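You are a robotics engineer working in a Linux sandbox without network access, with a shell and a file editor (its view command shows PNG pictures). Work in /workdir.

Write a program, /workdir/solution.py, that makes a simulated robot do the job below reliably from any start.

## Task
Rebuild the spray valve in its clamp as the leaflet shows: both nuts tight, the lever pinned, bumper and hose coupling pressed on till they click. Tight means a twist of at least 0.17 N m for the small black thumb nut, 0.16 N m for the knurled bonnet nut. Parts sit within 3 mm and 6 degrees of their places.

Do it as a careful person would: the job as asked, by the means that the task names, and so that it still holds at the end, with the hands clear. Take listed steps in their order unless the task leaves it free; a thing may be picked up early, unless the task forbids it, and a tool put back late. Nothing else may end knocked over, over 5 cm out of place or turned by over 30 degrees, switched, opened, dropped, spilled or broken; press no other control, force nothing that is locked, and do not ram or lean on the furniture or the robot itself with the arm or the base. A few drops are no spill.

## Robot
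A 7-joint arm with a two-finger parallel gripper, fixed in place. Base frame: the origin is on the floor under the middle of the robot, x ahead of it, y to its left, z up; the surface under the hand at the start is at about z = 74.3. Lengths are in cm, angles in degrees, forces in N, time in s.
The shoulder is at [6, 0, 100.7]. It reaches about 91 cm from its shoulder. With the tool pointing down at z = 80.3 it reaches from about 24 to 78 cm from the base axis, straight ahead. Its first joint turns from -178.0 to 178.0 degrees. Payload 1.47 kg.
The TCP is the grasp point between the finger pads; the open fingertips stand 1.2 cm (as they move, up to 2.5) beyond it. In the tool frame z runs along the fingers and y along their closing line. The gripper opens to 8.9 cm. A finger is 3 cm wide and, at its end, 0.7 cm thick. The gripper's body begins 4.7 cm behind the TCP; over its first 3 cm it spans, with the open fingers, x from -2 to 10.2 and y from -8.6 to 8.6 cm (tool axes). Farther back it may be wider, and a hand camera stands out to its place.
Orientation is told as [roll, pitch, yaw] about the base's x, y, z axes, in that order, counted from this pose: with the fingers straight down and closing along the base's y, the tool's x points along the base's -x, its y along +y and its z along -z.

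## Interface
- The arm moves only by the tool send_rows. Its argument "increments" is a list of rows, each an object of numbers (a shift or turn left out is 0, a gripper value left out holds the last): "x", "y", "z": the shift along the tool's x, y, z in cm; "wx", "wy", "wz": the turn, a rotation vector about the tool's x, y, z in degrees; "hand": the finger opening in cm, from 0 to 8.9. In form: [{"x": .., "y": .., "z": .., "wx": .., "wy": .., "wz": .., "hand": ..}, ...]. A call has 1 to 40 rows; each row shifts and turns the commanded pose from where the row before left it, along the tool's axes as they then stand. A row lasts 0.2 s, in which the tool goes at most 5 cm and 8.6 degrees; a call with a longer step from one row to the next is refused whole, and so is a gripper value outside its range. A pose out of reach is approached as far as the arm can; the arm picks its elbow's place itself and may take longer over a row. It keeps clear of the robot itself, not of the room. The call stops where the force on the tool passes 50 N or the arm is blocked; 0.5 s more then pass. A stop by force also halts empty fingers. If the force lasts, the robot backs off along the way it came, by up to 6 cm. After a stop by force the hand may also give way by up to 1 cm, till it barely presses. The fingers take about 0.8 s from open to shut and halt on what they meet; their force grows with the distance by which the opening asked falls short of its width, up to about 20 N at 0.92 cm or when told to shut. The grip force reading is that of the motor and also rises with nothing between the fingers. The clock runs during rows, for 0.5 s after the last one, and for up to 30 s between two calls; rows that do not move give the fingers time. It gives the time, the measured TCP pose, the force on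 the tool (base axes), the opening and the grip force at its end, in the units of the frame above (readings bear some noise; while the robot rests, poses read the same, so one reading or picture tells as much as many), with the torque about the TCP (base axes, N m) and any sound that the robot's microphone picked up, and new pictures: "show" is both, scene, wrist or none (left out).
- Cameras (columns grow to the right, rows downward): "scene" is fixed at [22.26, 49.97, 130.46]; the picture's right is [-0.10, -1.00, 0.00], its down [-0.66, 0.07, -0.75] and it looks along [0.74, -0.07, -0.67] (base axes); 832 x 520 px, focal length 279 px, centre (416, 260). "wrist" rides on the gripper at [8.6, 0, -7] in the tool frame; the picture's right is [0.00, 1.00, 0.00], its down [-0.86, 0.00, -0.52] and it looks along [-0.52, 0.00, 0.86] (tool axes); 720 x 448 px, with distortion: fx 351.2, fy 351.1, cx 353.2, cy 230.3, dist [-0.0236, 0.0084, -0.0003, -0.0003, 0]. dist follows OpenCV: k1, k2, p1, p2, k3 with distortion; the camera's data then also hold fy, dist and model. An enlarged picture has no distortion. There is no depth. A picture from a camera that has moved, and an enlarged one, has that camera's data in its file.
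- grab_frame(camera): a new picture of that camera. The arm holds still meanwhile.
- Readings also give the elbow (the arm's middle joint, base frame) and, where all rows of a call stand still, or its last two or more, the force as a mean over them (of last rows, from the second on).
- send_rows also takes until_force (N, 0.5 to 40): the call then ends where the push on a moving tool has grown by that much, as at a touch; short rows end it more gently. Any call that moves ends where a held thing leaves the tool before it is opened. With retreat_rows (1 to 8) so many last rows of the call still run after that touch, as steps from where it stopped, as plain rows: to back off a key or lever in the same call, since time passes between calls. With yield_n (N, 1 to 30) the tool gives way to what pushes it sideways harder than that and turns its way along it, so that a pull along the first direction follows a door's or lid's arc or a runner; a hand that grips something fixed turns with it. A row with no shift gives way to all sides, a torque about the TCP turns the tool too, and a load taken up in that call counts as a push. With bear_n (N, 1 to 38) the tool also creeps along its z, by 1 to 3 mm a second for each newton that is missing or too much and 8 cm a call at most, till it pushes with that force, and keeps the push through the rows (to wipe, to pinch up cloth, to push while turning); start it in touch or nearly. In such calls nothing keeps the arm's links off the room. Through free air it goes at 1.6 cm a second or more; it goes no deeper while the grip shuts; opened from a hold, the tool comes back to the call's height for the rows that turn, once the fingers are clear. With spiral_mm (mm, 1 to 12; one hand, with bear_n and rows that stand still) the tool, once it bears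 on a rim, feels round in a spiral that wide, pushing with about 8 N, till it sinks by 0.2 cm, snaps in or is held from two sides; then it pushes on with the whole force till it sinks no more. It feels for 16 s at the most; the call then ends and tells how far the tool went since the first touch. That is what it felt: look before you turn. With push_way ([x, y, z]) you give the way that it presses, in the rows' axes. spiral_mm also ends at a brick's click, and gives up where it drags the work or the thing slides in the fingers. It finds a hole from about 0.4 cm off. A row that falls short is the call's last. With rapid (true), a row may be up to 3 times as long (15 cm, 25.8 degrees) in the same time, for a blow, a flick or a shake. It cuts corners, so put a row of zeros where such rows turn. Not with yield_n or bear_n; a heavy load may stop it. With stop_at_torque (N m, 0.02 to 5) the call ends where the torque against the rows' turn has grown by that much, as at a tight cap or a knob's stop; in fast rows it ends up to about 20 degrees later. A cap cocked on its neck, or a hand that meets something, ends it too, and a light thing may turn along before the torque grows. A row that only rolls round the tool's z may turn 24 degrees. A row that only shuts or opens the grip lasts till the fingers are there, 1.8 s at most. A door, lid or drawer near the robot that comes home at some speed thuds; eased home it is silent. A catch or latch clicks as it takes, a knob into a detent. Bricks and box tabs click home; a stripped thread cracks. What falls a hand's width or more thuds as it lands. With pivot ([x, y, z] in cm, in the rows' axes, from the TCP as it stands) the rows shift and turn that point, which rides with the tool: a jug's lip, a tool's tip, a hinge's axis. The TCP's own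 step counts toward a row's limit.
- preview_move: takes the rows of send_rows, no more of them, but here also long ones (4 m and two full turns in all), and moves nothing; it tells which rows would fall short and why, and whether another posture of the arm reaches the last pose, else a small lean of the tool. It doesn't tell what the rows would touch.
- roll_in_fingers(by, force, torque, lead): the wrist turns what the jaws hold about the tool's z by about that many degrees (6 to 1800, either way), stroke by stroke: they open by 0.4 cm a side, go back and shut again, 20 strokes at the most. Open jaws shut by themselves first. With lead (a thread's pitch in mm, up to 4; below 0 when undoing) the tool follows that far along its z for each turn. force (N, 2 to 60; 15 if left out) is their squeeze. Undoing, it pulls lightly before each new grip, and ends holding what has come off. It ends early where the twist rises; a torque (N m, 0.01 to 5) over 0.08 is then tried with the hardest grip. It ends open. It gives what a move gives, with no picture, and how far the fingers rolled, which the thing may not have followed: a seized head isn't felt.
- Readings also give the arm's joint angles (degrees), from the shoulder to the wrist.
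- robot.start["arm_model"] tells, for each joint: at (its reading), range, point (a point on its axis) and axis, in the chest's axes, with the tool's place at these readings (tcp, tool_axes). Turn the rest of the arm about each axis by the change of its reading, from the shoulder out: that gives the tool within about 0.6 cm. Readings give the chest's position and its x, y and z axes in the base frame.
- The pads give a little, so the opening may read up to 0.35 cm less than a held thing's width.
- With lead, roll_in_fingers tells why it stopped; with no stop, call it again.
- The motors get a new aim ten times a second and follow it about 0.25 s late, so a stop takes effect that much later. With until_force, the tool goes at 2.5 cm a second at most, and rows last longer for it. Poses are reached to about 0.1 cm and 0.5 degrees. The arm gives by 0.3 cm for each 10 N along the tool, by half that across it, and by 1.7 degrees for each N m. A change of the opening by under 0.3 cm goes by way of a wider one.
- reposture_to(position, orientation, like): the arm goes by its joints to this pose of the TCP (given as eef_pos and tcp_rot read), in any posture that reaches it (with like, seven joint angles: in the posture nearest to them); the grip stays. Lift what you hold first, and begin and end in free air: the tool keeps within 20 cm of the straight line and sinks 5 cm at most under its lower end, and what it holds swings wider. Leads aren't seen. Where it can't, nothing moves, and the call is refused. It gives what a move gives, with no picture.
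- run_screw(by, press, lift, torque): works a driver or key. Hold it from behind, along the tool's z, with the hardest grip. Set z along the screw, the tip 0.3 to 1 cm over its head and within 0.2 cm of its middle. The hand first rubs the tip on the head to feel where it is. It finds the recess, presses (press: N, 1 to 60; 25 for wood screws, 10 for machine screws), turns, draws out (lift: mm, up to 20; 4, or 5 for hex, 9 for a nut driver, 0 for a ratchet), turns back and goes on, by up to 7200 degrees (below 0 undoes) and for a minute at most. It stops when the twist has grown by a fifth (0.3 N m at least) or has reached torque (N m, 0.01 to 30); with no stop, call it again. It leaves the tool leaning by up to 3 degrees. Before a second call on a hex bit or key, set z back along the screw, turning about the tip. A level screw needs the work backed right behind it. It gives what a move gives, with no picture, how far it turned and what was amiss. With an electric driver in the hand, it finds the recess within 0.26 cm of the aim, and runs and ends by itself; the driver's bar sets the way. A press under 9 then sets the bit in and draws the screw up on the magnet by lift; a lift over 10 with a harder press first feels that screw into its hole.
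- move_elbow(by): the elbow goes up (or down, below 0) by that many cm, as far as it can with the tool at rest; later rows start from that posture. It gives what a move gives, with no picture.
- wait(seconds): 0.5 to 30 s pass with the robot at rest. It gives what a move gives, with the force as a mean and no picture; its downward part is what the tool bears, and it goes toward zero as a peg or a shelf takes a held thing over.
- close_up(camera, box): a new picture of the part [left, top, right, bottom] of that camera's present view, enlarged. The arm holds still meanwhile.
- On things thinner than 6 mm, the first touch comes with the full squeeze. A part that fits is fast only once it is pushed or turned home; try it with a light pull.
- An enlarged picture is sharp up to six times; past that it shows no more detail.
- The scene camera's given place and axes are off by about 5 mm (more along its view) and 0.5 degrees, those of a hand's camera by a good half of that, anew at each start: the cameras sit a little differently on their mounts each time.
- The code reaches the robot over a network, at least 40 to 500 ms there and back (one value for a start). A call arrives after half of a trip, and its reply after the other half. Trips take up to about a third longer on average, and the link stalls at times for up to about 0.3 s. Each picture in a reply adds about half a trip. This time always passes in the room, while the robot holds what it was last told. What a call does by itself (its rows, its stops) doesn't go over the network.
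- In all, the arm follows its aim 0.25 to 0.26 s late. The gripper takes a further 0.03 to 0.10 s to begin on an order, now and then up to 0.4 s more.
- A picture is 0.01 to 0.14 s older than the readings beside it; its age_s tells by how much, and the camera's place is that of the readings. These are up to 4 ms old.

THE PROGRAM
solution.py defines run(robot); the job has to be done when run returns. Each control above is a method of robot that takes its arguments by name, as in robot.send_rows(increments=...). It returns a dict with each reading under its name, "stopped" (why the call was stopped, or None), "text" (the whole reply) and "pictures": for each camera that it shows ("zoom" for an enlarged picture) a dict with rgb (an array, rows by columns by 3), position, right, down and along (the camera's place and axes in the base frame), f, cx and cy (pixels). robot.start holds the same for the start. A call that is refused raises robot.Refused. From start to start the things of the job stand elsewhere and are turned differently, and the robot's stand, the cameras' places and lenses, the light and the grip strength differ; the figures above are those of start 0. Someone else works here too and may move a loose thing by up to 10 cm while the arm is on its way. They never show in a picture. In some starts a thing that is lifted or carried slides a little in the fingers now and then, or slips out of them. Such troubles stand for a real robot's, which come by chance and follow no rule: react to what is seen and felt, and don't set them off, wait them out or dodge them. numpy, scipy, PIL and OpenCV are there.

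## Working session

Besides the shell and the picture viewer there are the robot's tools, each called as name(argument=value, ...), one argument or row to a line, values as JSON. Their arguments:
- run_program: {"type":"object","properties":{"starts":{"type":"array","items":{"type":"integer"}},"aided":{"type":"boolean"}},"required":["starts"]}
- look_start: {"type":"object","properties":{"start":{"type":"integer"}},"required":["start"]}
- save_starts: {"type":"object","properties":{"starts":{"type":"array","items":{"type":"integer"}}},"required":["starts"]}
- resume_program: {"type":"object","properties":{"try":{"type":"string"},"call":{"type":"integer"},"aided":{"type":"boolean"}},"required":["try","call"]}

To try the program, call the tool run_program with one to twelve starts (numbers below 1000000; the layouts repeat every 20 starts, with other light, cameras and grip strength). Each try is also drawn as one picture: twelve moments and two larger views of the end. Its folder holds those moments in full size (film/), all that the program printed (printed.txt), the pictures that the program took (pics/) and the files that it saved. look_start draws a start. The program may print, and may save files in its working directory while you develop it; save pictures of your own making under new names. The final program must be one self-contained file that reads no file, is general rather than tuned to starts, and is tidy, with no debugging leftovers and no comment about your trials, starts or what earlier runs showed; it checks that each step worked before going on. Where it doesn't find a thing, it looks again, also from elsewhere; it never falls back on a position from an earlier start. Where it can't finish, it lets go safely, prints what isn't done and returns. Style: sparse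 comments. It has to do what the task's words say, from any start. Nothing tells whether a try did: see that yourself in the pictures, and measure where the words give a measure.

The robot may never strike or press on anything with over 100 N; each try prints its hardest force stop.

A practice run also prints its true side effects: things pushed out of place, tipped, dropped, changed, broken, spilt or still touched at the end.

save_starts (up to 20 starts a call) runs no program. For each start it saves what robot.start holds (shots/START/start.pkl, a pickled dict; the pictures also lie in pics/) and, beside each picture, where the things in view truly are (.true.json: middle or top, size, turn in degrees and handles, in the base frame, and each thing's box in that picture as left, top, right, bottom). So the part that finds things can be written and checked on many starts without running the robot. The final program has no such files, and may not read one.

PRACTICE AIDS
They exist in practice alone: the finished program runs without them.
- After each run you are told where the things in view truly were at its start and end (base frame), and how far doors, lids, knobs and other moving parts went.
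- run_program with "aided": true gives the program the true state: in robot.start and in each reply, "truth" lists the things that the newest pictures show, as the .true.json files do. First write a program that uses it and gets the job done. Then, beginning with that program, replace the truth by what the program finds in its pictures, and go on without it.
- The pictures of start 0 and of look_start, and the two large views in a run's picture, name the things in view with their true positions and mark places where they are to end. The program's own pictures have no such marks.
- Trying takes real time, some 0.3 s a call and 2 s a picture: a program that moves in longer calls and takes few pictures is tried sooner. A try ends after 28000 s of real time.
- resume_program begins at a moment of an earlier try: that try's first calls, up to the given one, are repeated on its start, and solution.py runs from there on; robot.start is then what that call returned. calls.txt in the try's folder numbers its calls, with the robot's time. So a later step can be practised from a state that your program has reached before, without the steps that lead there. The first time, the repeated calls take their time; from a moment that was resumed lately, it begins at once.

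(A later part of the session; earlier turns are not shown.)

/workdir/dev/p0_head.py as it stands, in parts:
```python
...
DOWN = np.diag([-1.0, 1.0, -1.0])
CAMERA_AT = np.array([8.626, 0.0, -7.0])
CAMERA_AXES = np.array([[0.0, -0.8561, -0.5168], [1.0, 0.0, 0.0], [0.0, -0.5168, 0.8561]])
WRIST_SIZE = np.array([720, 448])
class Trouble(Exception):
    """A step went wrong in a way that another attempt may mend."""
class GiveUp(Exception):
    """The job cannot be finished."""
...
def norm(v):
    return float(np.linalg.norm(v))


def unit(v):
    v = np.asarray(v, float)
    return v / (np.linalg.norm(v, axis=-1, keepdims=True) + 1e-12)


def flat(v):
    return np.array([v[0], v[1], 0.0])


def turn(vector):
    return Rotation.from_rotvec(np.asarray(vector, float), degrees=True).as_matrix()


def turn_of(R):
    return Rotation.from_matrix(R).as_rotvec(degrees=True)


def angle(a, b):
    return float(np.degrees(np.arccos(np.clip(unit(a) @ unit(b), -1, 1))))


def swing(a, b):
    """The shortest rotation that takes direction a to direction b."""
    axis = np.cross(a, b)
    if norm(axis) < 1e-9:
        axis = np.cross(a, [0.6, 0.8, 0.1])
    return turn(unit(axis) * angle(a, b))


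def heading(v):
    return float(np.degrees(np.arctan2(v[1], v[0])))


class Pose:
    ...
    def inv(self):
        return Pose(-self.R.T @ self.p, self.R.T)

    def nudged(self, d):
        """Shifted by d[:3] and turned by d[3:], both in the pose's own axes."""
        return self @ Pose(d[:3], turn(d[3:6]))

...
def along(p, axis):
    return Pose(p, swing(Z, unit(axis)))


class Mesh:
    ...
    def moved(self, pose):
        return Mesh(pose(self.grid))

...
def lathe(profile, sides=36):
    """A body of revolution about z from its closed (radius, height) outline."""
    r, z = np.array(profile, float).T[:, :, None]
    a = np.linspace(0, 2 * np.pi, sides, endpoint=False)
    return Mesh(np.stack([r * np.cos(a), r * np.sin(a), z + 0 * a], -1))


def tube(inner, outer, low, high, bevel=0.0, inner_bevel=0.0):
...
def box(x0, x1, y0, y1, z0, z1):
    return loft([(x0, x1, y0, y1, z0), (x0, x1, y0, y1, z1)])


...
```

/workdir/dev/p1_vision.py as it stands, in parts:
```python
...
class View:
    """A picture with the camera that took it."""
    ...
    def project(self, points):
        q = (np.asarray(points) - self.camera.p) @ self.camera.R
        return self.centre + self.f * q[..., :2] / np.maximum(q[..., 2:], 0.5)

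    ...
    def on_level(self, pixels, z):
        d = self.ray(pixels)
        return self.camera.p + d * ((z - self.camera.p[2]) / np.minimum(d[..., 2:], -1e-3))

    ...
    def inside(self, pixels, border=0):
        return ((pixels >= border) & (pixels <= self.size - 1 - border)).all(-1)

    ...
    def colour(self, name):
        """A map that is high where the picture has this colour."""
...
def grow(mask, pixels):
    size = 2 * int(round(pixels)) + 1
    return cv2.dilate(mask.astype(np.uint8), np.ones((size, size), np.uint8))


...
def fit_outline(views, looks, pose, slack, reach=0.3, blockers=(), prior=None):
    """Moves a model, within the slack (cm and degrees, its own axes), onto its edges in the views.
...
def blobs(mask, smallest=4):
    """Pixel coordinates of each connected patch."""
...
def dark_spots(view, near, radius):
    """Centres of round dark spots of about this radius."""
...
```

```bash
cd /workdir/dev; cat > p2_arm.py <<'E'
# ---------------------------------------------------------------- the arm

MOUNT = Pose(CAMERA_AT, Rotation.from_matrix(CAMERA_AXES).as_matrix())
OPEN = 8.9
CARRY = 15.5
WRIST_LENGTH, WRIST_OFFSET, ARM_LENGTH = 24.7, 7.6, 63.5


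def attitude(yaw, tilt=(0, 0, 0)):
    return turn(tilt) @ turn(Z * yaw) @ DOWN


def yaw_and_tilt(R):
    tilt = swing(-Z, R[:, 2])
    return heading(-tilt.T @ R[:, 0]), turn_of(tilt)


def rows_through(start, poses, step, turn_step=8.0):
    rows = []
    for end in poses:
        shift, spin = end.p - start.p, turn_of(start.R.T @ end.R)
        count = int(max(norm(shift) / step, norm(spin) / turn_step)) + 1
        R = start.R
        for _ in range(count):
            rows.append(dict(zip(("x", "y", "z", "wx", "wy", "wz"), (np.r_[R.T @ shift, spin] / count).tolist())))
            R = R @ turn(spin / count)
        start = end
    return rows


def stated_camera(picture):
    axes = np.array([picture["right"], picture["down"], picture["along"]]).T
    return Pose(picture["position"], Rotation.from_matrix(axes).as_matrix())


class Arm:
    """Moves and pictures, all in the frame in which the wrist camera's places are told."""

    def __init__(self, robot):
        self.robot = robot
        start = robot.start
        self.shoulder = np.array(start["chest position"]) + start["arm_model"]["point"][0]
        self.level = 74.3
        self.mount_error = np.zeros(6)
        self.balance = 1.0
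        self.offsets = []
        self.heard = ""
        self.note(start)

    def note(self, reply):
        self.reading = Pose(reply["eef_pos"], Rotation.from_euler("xyz", reply["tcp_rot"], True).as_matrix() @ DOWN)
        self.pose = self.reading + self.offset()
        self.opening, self.joints = reply["grip_width"], reply["joint angles"]
        self.force, self.stopped, self.text = np.array(reply["contact_force"]), reply["stopped"], reply["text"]
        self.heard += str(reply.get("sound", ""))

    def offset(self):
        return np.median(self.offsets, 0) if self.offsets else np.zeros(3)

    def call(self, name, **arguments):
        try:
            reply = getattr(self.robot, name)(**arguments)
        except self.robot.Refused as refusal:
            raise Trouble(f"{name} was refused: {refusal}")
        if "eef_pos" in reply:
            self.note(reply)
        return reply

    def flange(self, pose):
        return pose.p - WRIST_LENGTH * pose.axis - self.shoulder

    def twist(self, pose):
        """The hand's turn against the arm; the last joint's dead zone lies round 0."""
        return (yaw_and_tilt(pose.R)[0] - heading(self.flange(pose))) % 360

    def stretch(self, pose):
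        out = self.flange(pose)
        ahead = out @ pose.axis
        return float(np.hypot(ahead, norm(out - ahead * pose.axis) - WRIST_OFFSET))

    def strain(self, pose):
        """Zero for an easy pose, over one for a pose that the arm may not reach."""
        return max(0.0, (self.stretch(pose) - ARM_LENGTH) / 2.5 + 1, (abs(self.twist(pose) - 180) - 115) / 35,
                   (30 - norm(flat(self.flange(pose)))) / 8)

    def pulled_in(self, pose):
        return pose + -unit(flat(self.flange(pose))) * max(0.0, self.stretch(pose) - ARM_LENGTH) * 1.1

    def send(self, rows, **options):
        for first in range(0, len(rows), 40):
            self.call("send_rows", increments=rows[first:first + 40], **options)
            if self.stopped:
                break

    def move(self, *poses, step=4.5, hand=None, rest=1, **options):
        """Goes straight through the poses; tells whether nothing stopped it."""
        rows = rows_through(self.pose, poses, step) + [{} for _ in range(rest)]
        if hand is not None:
            rows[0]["hand"] = float(np.clip(hand, 0, OPEN))
        self.send(rows, **options)
        return not self.stopped

    def grip(self, opening):
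        self.send([{"hand": float(np.clip(opening, 0, OPEN))}, {}])

    def raised(self, pose):
        return pose + Z * max(0.0, self.level + CARRY - pose.p[2])

    def travel(self, goal, hand=None):
        """Goes over everything on the bench and comes down on the goal."""
        ends = []
        for pose in (self.raised(self.pose), self.raised(goal)):
            out, (_, tilt) = pose.p - self.shoulder, yaw_and_tilt(pose.R)
            yaw = self.twist(pose) + heading(self.flange(pose))
            ends.append(np.r_[norm(flat(out)), heading(out), pose.p[2], yaw, tilt])
        ends[0][3] += 360 * round((180 - self.joints[6] - self.twist(self.pose)) / 360)
        change = abs(ends[1] - ends[0])
        count = int(max(np.hypot(change[0], change[2]) + change[1], (change[3] + norm(change[4:])) / 1.9) / 4) + 1
        way = []
        for radius, bearing, z, yaw, *tilt in np.linspace(*ends, count + 1):
            p = flat(self.shoulder) + turn(Z * bearing) @ [radius, 0, z]
            way.append(self.pulled_in(Pose(p, attitude(yaw, tilt))))
        self.move(*way, goal, hand=hand, rest=2)
        if not self.at(goal):
            raise Trouble(f"the arm did not get there ({self.stopped})")

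    def at(self, goal, shift=0.6, spin=2.5):
        return norm(self.pose.p - goal.p) < shift and norm(turn_of(self.pose.R.T @ goal.R)) < spin

    def camera_pose(self, target, eye, slack):
        """The handiest tool pose with the camera at eye and the target within slack degrees of its axis."""
        best, now = (np.inf, None), self.twist(self.pose)
        for yaw in range(0, 360, 15):
            R = attitude(yaw)
            spin = turn_of(swing(R @ MOUNT.axis, target - eye))
            R = turn(unit(spin) * max(0.0, norm(spin) - slack)) @ R
            pose = Pose(eye - R @ MOUNT.p, R)
            cost = 12 * self.strain(pose) ** 2 + angle(pose.axis, -Z) / 8 + abs(self.twist(pose) - now) / 60
            best = min(best, (cost, pose), key=lambda option: option[0])
        return self.pulled_in(best[1])

    def picture(self, target=None, half=3.0):
        """The wrist camera's whole view, or the part of it within about half cm of the target."""
        middle, size = WRIST_SIZE / 2, WRIST_SIZE * 1.0
        if target is not None:
            q = (self.pose @ MOUNT.nudged(self.mount_error)).inv()(target)
            size = WRIST_SIZE * float(np.clip(2 * half * 351 / max(q[2], 1) / WRIST_SIZE[1], 1 / 6, 1))
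            middle = np.clip([353, 230] + 351 * q[:2] / max(q[2], 1), size / 2, WRIST_SIZE - size / 2)
        corners = np.clip(np.r_[middle - size / 2, middle + size / 2], 0, np.tile(WRIST_SIZE, 2))
        picture = self.call("close_up", camera="wrist", box=corners.tolist())["pictures"]["zoom"]
        stated = stated_camera(picture)
        self.offsets.append(stated.p - self.reading(MOUNT.p))
        self.pose = stated @ MOUNT.inv()
        return View(picture, stated.nudged(self.mount_error), self.pose, self.opening, self.balance)

    def look(self, target, eye, half=None, slack=20):
        self.travel(self.camera_pose(target, eye, slack), hand=OPEN)
        return self.picture() if half is None else self.picture(target, half)


E
cat > p3_model.py <<'E'
# ---------------------------------------------------------------- the valve

# Valve frame: origin on the mat under the head's axis, x along the tube, z up.
BOSS_TOP, RING_TOP, TUBE_HEIGHT, PIN_HEIGHT = 7.35, 6.6, 4.4, 8.87
BORE_X, FORK_X, NIPPLE_X = 10.0, 5.4, 20.4
HOLES = [(0.563 * x, 0.563 * y, BOSS_TOP) for x in (-1, 1) for y in (-1, 1)]
MARKS = np.array(HOLES + [(BORE_X, 0, RING_TOP), (NIPPLE_X, 0, TUBE_HEIGHT)])
ON_TUBE = along([0, 0, TUBE_HEIGHT], X)
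RING = [lathe([(0.925, -0.6), (0.925, -0.05), (0.87, 0), (0.76, 0), (0.64, -0.12), (0.64, -0.6)])]
NIPPLE = [lathe([(0, -1.2), (0.63, -1.2), (0.63, -0.15), (0.5, 0), (0, 0)])]
HANDLE = [tube(0, 0.79, -8.6, -1.2, 0.06)]
VALVE = [
    lathe([(0, 2.9), (1.5, 2.9), (1.6, 4.6), (2.65, 6.0), (2.65, 6.5), (2.2, 6.5), (2.2, 6.85), (1.38, 6.85),
           (1.38, BOSS_TOP), (0.3, BOSS_TOP), (0.3, 9.2), (0, 9.2)], 18),
    tube(0, 1.2, 0, 11.8).moved(ON_TUBE),
    tube(0, 0.79, 11.8, NIPPLE_X).moved(ON_TUBE),
    lathe([(0, 4), (1.3, 4), (1.3, 6), (0.93, 6), (0.93, RING_TOP), (0, RING_TOP)], 18).moved(Pose(BORE_X * X)),
    box(4.47, 6.2, -1.04, 1.04, 5, PIN_HEIGHT),
    tube(0, 0.8, -1.04, 1.04).moved(along([FORK_X, 0, PIN_HEIGHT], Y)),
    tube(0, 0.65, 1.04, 2.05).moved(along([FORK_X, 0, PIN_HEIGHT], Y)),
    box(1.2, 11.2, -3.3, 3.3, 0, 0.6),
    box(3.5, 9.0, -1.7, 1.7, 0.6, 5.0),
]
MAT_COLOUR = np.array([62.0, 98.0, 76.0])


def green_patches(view, level):
    """Bench points of each large green patch, the one with most blue and red things round it first."""
    green = cv2.morphologyEx((view.colour("green") > 0.05).astype(np.uint8), cv2.MORPH_OPEN, np.ones((3, 3)))
    bright = (view.colour("blue") > 0.15) | (view.colour("red") > 0.25)
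    patches = []
    for pixels in blobs(green, 250):
        hull = np.zeros_like(green)
        cv2.fillConvexPoly(hull, cv2.convexHull(pixels.astype(np.int32)), 1)
        patches.append((float(bright[hull > 0].mean()), pixels, view.on_level(pixels, level)))
    return sorted(patches, key=lambda patch: -patch[0])


def spot_valve(view, level):
    """The valve's pose from the row of its three brass parts, or None."""
    spots = [(pixels.mean(0), len(pixels)) for pixels in blobs(grow(view.colour("brass") > 0.16, 1), 25)]
    best = (2.0, None)
    for boss_pixel, area in spots:
        boss = view.on_level(boss_pixel, level + BOSS_TOP)
        if not 2.0 < area / view.scale(boss) ** 2 < 12:
            continue
        for ring_pixel, _ in spots:
            ring = view.on_level(ring_pixel, level + RING_TOP - 0.1)
            pose = Pose(boss - BOSS_TOP * Z, turn(Z * heading(ring - boss)))
            tip = pose([NIPPLE_X - 0.6, 0, TUBE_HEIGHT])
            miss = min(norm(view.on_level(pixel, tip[2]) - tip) for pixel, _ in spots)
            best = min(best, (abs(norm(flat(ring - boss)) - BORE_X) + miss / 2, pose), key=lambda option: option[0])
    return best[1]


def sight_marks(view, valve, reach):
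    """The valve's marks that this view shows, as (index, pixel)."""
    marks, found = valve(MARKS), []
    expected, scale = view.project(marks), view.scale(marks[0])
    spots = dark_spots(view, marks[0], 0.18)
    for shift in (spots[:, None] - expected[None, :4]).reshape(-1, 2):
        gaps = np.linalg.norm(spots[:, None] - expected[None, :4] - shift, axis=2)
        hits = [(k, spots[gaps[:, k].argmin()]) for k in range(4) if gaps[:, k].min() < 0.12 * scale]
        if norm(shift) < 2 * reach * scale and len(hits) > max(2, len(found)):
            found = hits
    for k, meshes, others, axis, length in ((4, RING, [], Z, 5.0), (5, NIPPLE, HANDLE, valve.R[:, 0], 2.2)):
        if view.inside(expected[k], view.scale(marks[k])):
            fit = fit_outline([view], [("brass", meshes, others)], along(marks[k], axis), [reach] * 3 + [0] * 3, reach)
            if fit.quality > 0.6 and fit.length > length:
                found.append((k, view.project(fit.pose.p)))
    return found


def adjust(sights, valve):
    """The valve's pose and the camera's mounting error that explain all sights, and the misses left."""
    def misses(x):
        marks = Pose(x[:3], turn(Z * x[3]))(MARKS)
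        seen = np.array([stated.nudged(x[4:]).inv()(marks[k]) for stated, k, _ in sights])
        return seen[:, :2] - seen[:, 2:] * np.array([slope for _, _, slope in sights])

    start = np.r_[valve.p, heading(valve.R[:, 0]), np.zeros(6)]
    slack = np.array([2, 2, 0.5, 5, 0.15, 0.15, 0.5, 0.3, 0.3, 0.3])
    x = least_squares(lambda x: np.r_[misses(x).ravel() / 0.02, (x - start) / slack], start, loss="soft_l1").x
    return Pose(x[:3], turn(Z * x[3])), x[4:], np.linalg.norm(misses(x), axis=1)


E
cat > p4_bench.py <<'E'
class Bench:
    """Finds the valve and keeps what is known about the things round it."""

    def __init__(self, arm):
        self.arm = arm
        self.valve = None
        self.views = []

    def likely_places(self):
        """Where green mats show in the first pictures, then a sweep across the arm's reach."""
        arm, patches = self.arm, []
        for picture in arm.robot.start["pictures"].values():
            patches += green_patches(View(picture, stated_camera(picture)), arm.level)
        for _, _, points in sorted(patches, key=lambda patch: -patch[0]):
            near = points[np.linalg.norm(points[:, :2] - arm.shoulder[:2], axis=1) < 80]
            if len(near) > len(points) / 2:
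                yield np.percentile(near, [3, 97], axis=0).mean(0)
        for bearing in (0, 35, -35, 70, -70):
            yield flat(arm.shoulder) + turn(Z * bearing) @ [55, 0, arm.level]

    def find_valve(self):
        arm = self.arm
        for place in self.likely_places():
            for _ in range(2):
                view = arm.look(place, place + 42 * Z - 8 * unit(flat(place - arm.shoulder)), slack=5)
                patches = green_patches(view, arm.level)
                if not patches:
                    break
                _, pixels, points = patches[0]
                gain = MAT_COLOUR / np.median(view.rgb[pixels[:, 1], pixels[:, 0]], 0)
                arm.balance, view.rgb, view.cache = arm.balance * gain, view.rgb * np.float32(gain), {}
                self.valve = spot_valve(view, arm.level)
                if self.valve is not None and self.calibrate():
                    return
                place = np.percentile(points, [3, 97], axis=0).mean(0)
        raise GiveUp("the valve was not found")

    def calibrate(self):
        """Measures the valve's pose and the camera's mounting from views all round."""
        arm, sights, count = self.arm, [], 0
        for twist, pitch, offset, distance in ((180, 15, 25, 22), (90, -20, 18, 17), (110, 25, 45, 17),
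                                               (180, -15, 14, 17), (250, 25, 45, 17), (270, -20, 18, 17),
                                               (270, 10, 35, 24), (180, 25, 45, 17), (90, 10, 35, 24)):
            target = self.valve([BORE_X / 2, 0, BOSS_TOP])
            R = attitude(twist + heading(target - arm.shoulder)) @ turn(Y * pitch)
            pose = Pose(target - R @ (MOUNT.p + distance * turn(-Y * offset) @ Z), R)
            arm.travel(arm.pulled_in(arm.raised(pose)))
            before = len(sights)
            for view, wanted in ((arm.picture(target, 7), range(5)), (arm.picture(self.valve(MARKS[5]), 2), [5])):
                for k, pixel in sight_marks(view, self.valve, 0.8 if count < 2 else 0.3):
                    if k in wanted:
                        sights.append((view.tool @ MOUNT, k, (pixel - view.centre) / view.f))
            count += len(sights) - before >= 4
            if count:
                self.valve, arm.mount_error, misses = adjust(sights, self.valve)
                if count >= 6 and np.median(misses) < 0.03:
                    arm.level = self.valve.p[2]
                    self.sights = sights
                    return True
            elif twist == 110:
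                break
        return False

    def survey(self, shift=(0, 0)):
        """Pictures of the whole bench round the valve."""
        self.views = []
        for x, y in ((-7, 4), (15, 4), (37, 4), (37, -17), (15, -17), (-7, -17)):
            place = self.valve([x + shift[0], y + shift[1], 0])
            self.views.append(self.arm.look(place, place + 26 * Z, slack=10))


E
cat > d1.py <<'E'
import pickle
def run(robot):
    arm=Arm(robot); b=Bench(arm)
    log=[]
    pic=arm.picture
    def picture(*a,**k):
        v=pic(*a,**k); log.append(np.round(arm.joints).astype(int).tolist()); return v
    arm.picture=picture
    try:
        b.find_valve()
        m=adjust(b.sights,b.valve)[2]
        print('valve',b.valve.p.round(3),round(heading(b.valve.R[:,0]),2),'he',arm.mount_error.round(3),'miss',len(m),np.percentile(m,[50,90,100]).round(3),'bal',arm.balance.round(2),'pics',len(log))
        b.survey()
        print(log[0],log[-1])
    finally:
        T=robot.call_truth if hasattr(robot,'call_truth') else None
        pickle.dump(dict(valve=b.valve and (b.valve.p,b.valve.R),he=arm.mount_error,bal=arm.balance,log=log,sights=[(s.p,s.R,k,q) for s,k,q in getattr(b,'sights',[])],
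          views=[dict(rgb=(v.rgb/arm.balance).round().clip(0,255).astype(np.uint8),f=v.f,cx=v.centre[0]+.5,cy=v.centre[1]+.5,cam=(v.camera.p,v.camera.R),tool=(v.tool.p,v.tool.R)) for v in b.views]),open('survey.pkl','wb'))
E
cat p0_head.py p1_vision.py p2_arm.py p3_model.py p4_bench.py d1.py > ../solution.py; python3 -c "
exec(open('../solution.py').read())
import pickle
np.set_printoptions(precision=1,suppress=True)
for k in range(20):
    class Rb: start=pickle.load(open(f'../shots/{k}/start.pkl','rb'))
    a=Arm(Rb); b=Bench(a)
    import json
    t=[t for c in ('scene','wrist') for t in json.load(open(f'../shots/{k}/pics/000_{c}.true.json'))['things'] if t['name']=='grip sleeve'][0]
    c=np.array(t['centre'])+turn(Z*t['yaw'])@[4,20,0]
    print(k,[round(norm(flat(p-c))) for p in b.likely_places()][:-5])
"; grep -n -i "sound\|heard" ../runs/*/printed.txt | head
```

```text
0 [2, 1, 15]
1 [9, 2, 9]
2 [15, 1, 5, 65, 19, 60, 16]
3 [1, 2, 48]
4 [3, 4, 6, 20, 14]
5 [5, 3, 12, 17]
6 [24, 1, 1, 63, 53]
7 [3, 11]
8 [3, 5, 47]
9 [8, 5, 28]
10 [0, 1, 58, 63, 54, 55]
11 [3, 4, 49, 50, 18]
12 [4, 3, 13]
13 [7, 1, 21, 51]
14 [12, 4, 50]
15 [2, 8, 13, 9, 19, 15, 12, 19, 25, 27, 15]
16 [1, 1, 125, 66, 51]
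17 [4, 11]
18 [1, 4]
19 [1, 4, 60, 66]
```

run_program(
  starts=[0,13],
  aided=true,
)

```text
start 0: the program ran to its end; ended at 65 s after 32 calls; force stops 0; side effects: none; picture: runs/012_start0/film.png
truly, at the start (base frame, cm): face gasket middle [33.4, 38.5, 74.5], turned -72.0 degrees; spray face middle [46.7, 44.0, 74.7], turned -87.0 degrees; valve spring middle [66.8, 29.4, 75.2], turned 121.0 degrees; valve stem middle [35.0, 12.5, 75.4], turned 58.0 degrees; grip sleeve middle [56.8, 11.6, 75.6], turned 45.0 degrees; squeeze lever middle [63.6, 19.6, 74.9], turned 173.0 degrees; pivot pin middle [47.4, 14.1, 76.1], turned -45.0 degrees; small black thumb nut middle [40.7, 13.7, 74.9], turned -33.0 degrees; rubber bumper middle [38.6, 53.3, 75.5], turned 161.0 degrees; knurled bonnet nut middle [39.0, 35.0, 75.0], turned 99.0 degrees; hose coupling middle [52.3, 5.7, 75.5], turned -135.0 degrees
truly, at the end (base frame, cm): face gasket middle [33.4, 38.5, 74.5], turned -72.0 degrees; spray face middle [46.7, 44.0, 74.7], turned -87.0 degrees; valve stem middle [35.0, 12.5, 75.4], turned 58.0 degrees; grip sleeve middle [56.8, 11.6, 75.6], turned 45.0 degrees; squeeze lever middle [63.6, 19.6, 74.9], turned 173.0 degrees; pivot pin middle [47.4, 14.1, 76.1], turned -45.0 degrees; small black thumb nut middle [40.7, 13.7, 74.9], turned -33.0 degrees; rubber bumper middle [38.6, 53.3, 75.5], turned 161.0 degrees; knurled bonnet nut middle [39.0, 35.0, 75.0], turned 99.0 degrees; hose coupling middle [52.3, 5.7, 75.5], turned -135.0 degrees
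valve [42.007 38.37  74.293] -45.12 he [-0.077 -0.339  0.589  0.348  0.024 -0.185] miss 28 [0.012 0.02  0.024] bal [0.76 0.93 0.81] pics 13
[66, -15, -46, 116, 18, 72, -109] [38, -23, 2, 152, 28, 51, -98]

start 13: the program crashed; ended at 51 s after 32 calls; force stops 0; side effects: none; picture: runs/012_start13/film.png
truly, at the start (base frame, cm): face gasket middle [54.9, -12.2, 74.5], turned -75.0 degrees; spray face middle [54.3, -41.9, 74.7], turned -180.0 degrees; valve spring middle [65.4, -53.5, 75.2], turned 174.0 degrees; valve stem middle [69.2, -36.9, 75.7], turned 109.0 degrees; grip sleeve middle [53.4, -52.0, 75.6], turned 0.0 degrees; squeeze lever middle [54.6, -23.8, 74.9], turned 79.0 degrees; pivot pin middle [48.6, -43.5, 76.1], turned -90.0 degrees; small black thumb nut middle [73.4, -20.6, 74.9], turned 71.0 degrees; rubber bumper middle [40.3, -22.9, 75.4], turned -58.0 degrees; knurled bonnet nut middle [38.5, -32.5, 74.7], turned 8.0 degrees; hose coupling middle [46.0, -52.9, 75.5], turned 180.0 degrees
truly, at the end (base frame, cm): face gasket middle [54.9, -12.2, 74.5], turned -75.0 degrees; spray face middle [54.3, -41.9, 74.7], turned -180.0 degrees; valve spring middle [65.4, -53.5, 75.2], turned 174.0 degrees; valve stem middle [69.2, -36.9, 75.7], turned 109.0 degrees; grip sleeve middle [53.4, -52.0, 75.6], turned 0.0 degrees; squeeze lever middle [54.6, -23.8, 74.9], turned 79.0 degrees; pivot pin middle [48.6, -43.5, 76.1], turned -90.0 degrees; small black thumb nut middle [73.4, -20.6, 74.9], turned 71.0 degrees; rubber bumper middle [40.3, -22.9, 75.4], turned -58.0 degrees; knurled bonnet nut middle [38.5, -32.5, 74.7], turned 8.0 degrees; hose coupling middle [46.0, -52.9, 75.5], turned 180.0 degrees
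valve [ 61.752 -22.429  74.289] -89.8 he [-0.607 -0.152 -0.325  0.004  0.147 -0.066] miss 32 [0.013 0.026 0.033] bal [0.93 1.08 0.95] pics 15
Traceback (most recent call last):
  File "solution.py", line 681, in run
    b.survey()
    ~~~~~~~~^^
  File "solution.py", line 666, in survey
    self.views.append(self.arm.look(place, place + 26 * Z, slack=10))
                      ~~~~~~~~~~~~~^^^^^^^^^^^^^^^^^^^^^^^^^^^^^^^^^
  File "solution.py", line 508, in look
    self.travel(self.camera_pose(target, eye, slack), hand=OPEN)
    ~~~~~~~~~~~^^^^^^^^^^^^^^^^^^^^^^^^^^^^^^^^^^^^^^^^^^^^^^^^^
  File "solution.py", line 476, in travel
    raise Trouble(f"the arm did not get there ({self.stopped})")
<run_path>.Trouble: the arm did not get there (None)
```

```bash
cd /workdir; tail -4 runs/012_start13/calls.txt | cut -c1-400; python3 -c "
import pickle
d=pickle.load(open('runs/012_start13/survey.pkl','rb')); print(d['log'])
d=pickle.load(open('runs/012_start0/survey.pkl','rb')); print(d['log'])
"; ls runs/012_start13
```

```text
29 45.1 s close_up
30 48.0 s send_rows
31 48.1 s close_up
32 51.2 s send_rows
[[-38, 23, 21, 75, -33, 89, 124], [-62, 18, 40, 107, -17, 44, 11], [-62, 18, 40, 107, -17, 44, 11], [-54, 36, 28, 81, 4, 67, 85], [-54, 36, 28, 81, 4, 67, 85], [-31, 30, 14, 92, -37, 59, 97], [-31, 30, 14, 92, -37, 59, 97], [-42, 48, 31, 57, -21, 95, 10], [-42, 48, 31, 57, -21, 95, 10], [-77, 46, 59, 92, -18, 54, -64], [-77, 46, 59, 92, -18, 54, -64], [-47, 41, 42, 78, -46, 80, -63], [-47, 41, 42, 78, -46, 80, -63], [-63, 43, 55, 76, -25, 75, -75], [-63, 43, 55, 76, -25, 75, -75], [-71, 44, 60, 92, -18, 60, -72], [-72, 51, 48, 72, -18, 62, -61], [-53, 58, 20, 48, -20, 55, 8], [-75, 27, 21, 99, -18, 35, 16]]
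[[66, -15, -46, 116, 18, 72, -109], [60, -3, -18, 129, -2, 38, 2], [60, -3, -18, 129, -2, 38, 2], [57, 16, -26, 107, 30, 65, 66], [57, 16, -26, 107, 30, 65, 66], [77, 14, -30, 117, -24, 47, 92], [77, 14, -30, 117, -24, 47, 92], [56, 22, -18, 95, 6, 79, -4], [56, 22, -18, 95, 6, 79, -4], [39, 13, -5, 116, 34, 51, -99], [39, 13, -5, 116, 34, 51, -99], [55, 16, -7, 107, -20, 61, -72], [55, 16, -7, 107, -20, 61, -72], [44, 16, -2, 109, 27, 54, -95], [28, 21, -10, 102, 29, 59, -102], [11, 42, -15, 70, 33, 73, -102], [11, 8, -26, 120, 30, 56, -108], [20, -19, -14, 148, 22, 50, -98], [38, -23, 2, 152, 28, 51, -98]]
calls.txt
film
film.png
pics
printed.txt
solution.py
survey.pkl
```

View /workdir/runs/012_start13/film.png

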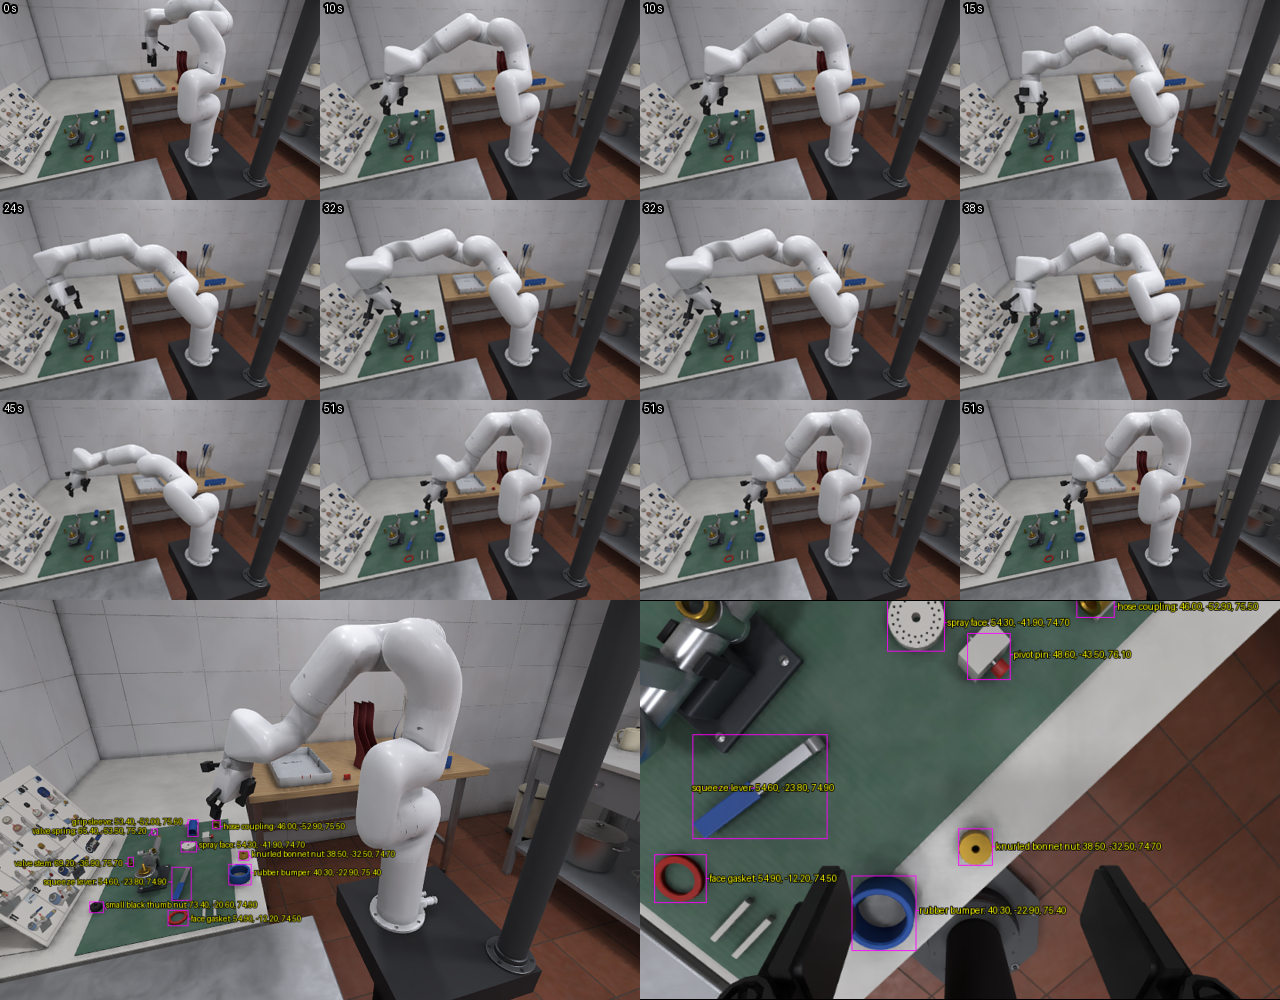

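```bash
cd /workdir/dev; python3 - <<'E'
s=open('p2_arm.py').read()
s=s.replace('''    def strain(self, pose):
        """Zero for an easy pose, over one for a pose that the arm may not reach."""
        return max(0.0, (self.stretch(pose) - ARM_LENGTH) / 2.5 + 1, (abs(self.twist(pose) - 180) - 115) / 35,
                   (30 - norm(flat(self.flange(pose)))) / 8)
''','''    def wrist_bend(self, pose):
        out = self.flange(pose)
        wrist = out - WRIST_OFFSET * unit(out - (out @ pose.axis) * pose.axis)
        drop = 13 + np.degrees(np.arccos(min(1.0, (norm(wrist) ** 2 + 346) / (70.2 * norm(wrist)))))
        return angle(turn(unit(np.cross(Z, wrist)) * drop) @ wrist, pose.axis)

    def strain(self, pose):
        """Zero for an easy pose, over one for a pose that the arm may not reach."""
        return max(0.0, (self.stretch(pose) - ARM_LENGTH) / 2.5 + 1, (abs(self.twist(pose) - 180) - 115) / 35,
                   (30 - norm(flat(self.flange(pose)))) / 8, (40 - self.wrist_bend(pose)) / 18)
''')
s=s.replace('''        if not self.at(goal):
            raise Trouble(f"the arm did not get there ({self.stopped})")
''','''        if not self.stopped and not self.at(goal) and self.at(goal, 4, 12):
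            self.move(goal, rest=2)
        if not self.at(goal):
            raise Trouble(f"the arm did not get there ({self.stopped})")
''')
open('p2_arm.py','w').write(s)
s=open('p3_model.py').read()
s=s.replace("[2, 2, 0.5, 5, 0.15, 0.15, 0.5, 0.3, 0.3, 0.3]","[2, 2, 0.5, 5, 0.4, 0.4, 0.5, 0.3, 0.3, 0.3]")
open('p3_model.py','w').write(s)
E
cat > dbg.py <<'E'
import pickle, re
np.set_printoptions(precision=2, suppress=True, linewidth=200)
_log = open('log.txt', 'w')
N = [0]; TRUTH = {}; FRAME = [Pose()]
def LOG(*a):
    print(*a, file=_log, flush=True)
_call = Arm.call
def _logged(self, name, **a):
    reply = _call(self, name, **a)
    N[0] += 1
    for t in reply.get('truth') or []: TRUTH[t['name']] = t
    if 'eef_pos' in reply:
        q = FRAME[0].inv() @ self.pose
        yaw, tilt = yaw_and_tilt(q.R)
        opts = {k: (np.round(v, 2).tolist() if k != 'increments' else len(v)) for k, v in a.items() if k != 'show'}
        extra = {k: v for k, v in reply.items() if k not in ('stopped','text','time','eef_pos','tcp_rot','contact_force','moment','grip_width','gripper_force','joint angles','elbow','chest position','chest axes','pictures','truth') and 'joints allow' not in k}
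        LOG(N[0], reply['time'], name[:4], str(opts).replace("'increments': ", '').replace("'", ''), q.p, round(yaw, 1), tilt[:2].round(1), 'F', (self.force @ FRAME[0].R).round(1), 'Mz', reply['moment'][2], 'w', self.opening, reply['gripper_force'], np.round(self.joints).astype(int).tolist(), self.stopped or '', extra or '')
    else:
        LOG(N[0], name)
    return reply
Arm.call = _logged
def pack(v, bal):
    return dict(rgb=(v.rgb/bal).round().clip(0,255).astype(np.uint8), f=v.f, cx=v.centre[0]+.5, cy=v.centre[1]+.5, cam=(v.camera.p,v.camera.R), tool=(v.tool.p,v.tool.R), opening=v.opening, bal=bal)
E
cat > d1.py <<'E'
def run(robot):
    arm=Arm(robot); b=Bench(arm)
    try:
        b.find_valve()
        m=adjust(b.sights,b.valve)[2]
        print('he',arm.mount_error,len(m),np.percentile(m,[50,100]).round(3),N[0])
        b.survey()
    finally:
        pickle.dump(dict(valve=b.valve and (b.valve.p,b.valve.R),he=arm.mount_error,sights=[(s.p,s.R,k,q) for s,k,q in getattr(b,'sights',[])],
          views=[pack(v,arm.balance) for v in b.views]),open('survey.pkl','wb'))
E
cat > mk.sh <<'E'
#!/bin/bash
cd /workdir/dev; cat p[0-9]_*.py dbg.py "$@" > ../solution.py; python3 -c "import ast;ast.parse(open('../solution.py').read())"
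E
chmod +x mk.sh; ./mk.sh d1.py
```

```text
(no output)
```

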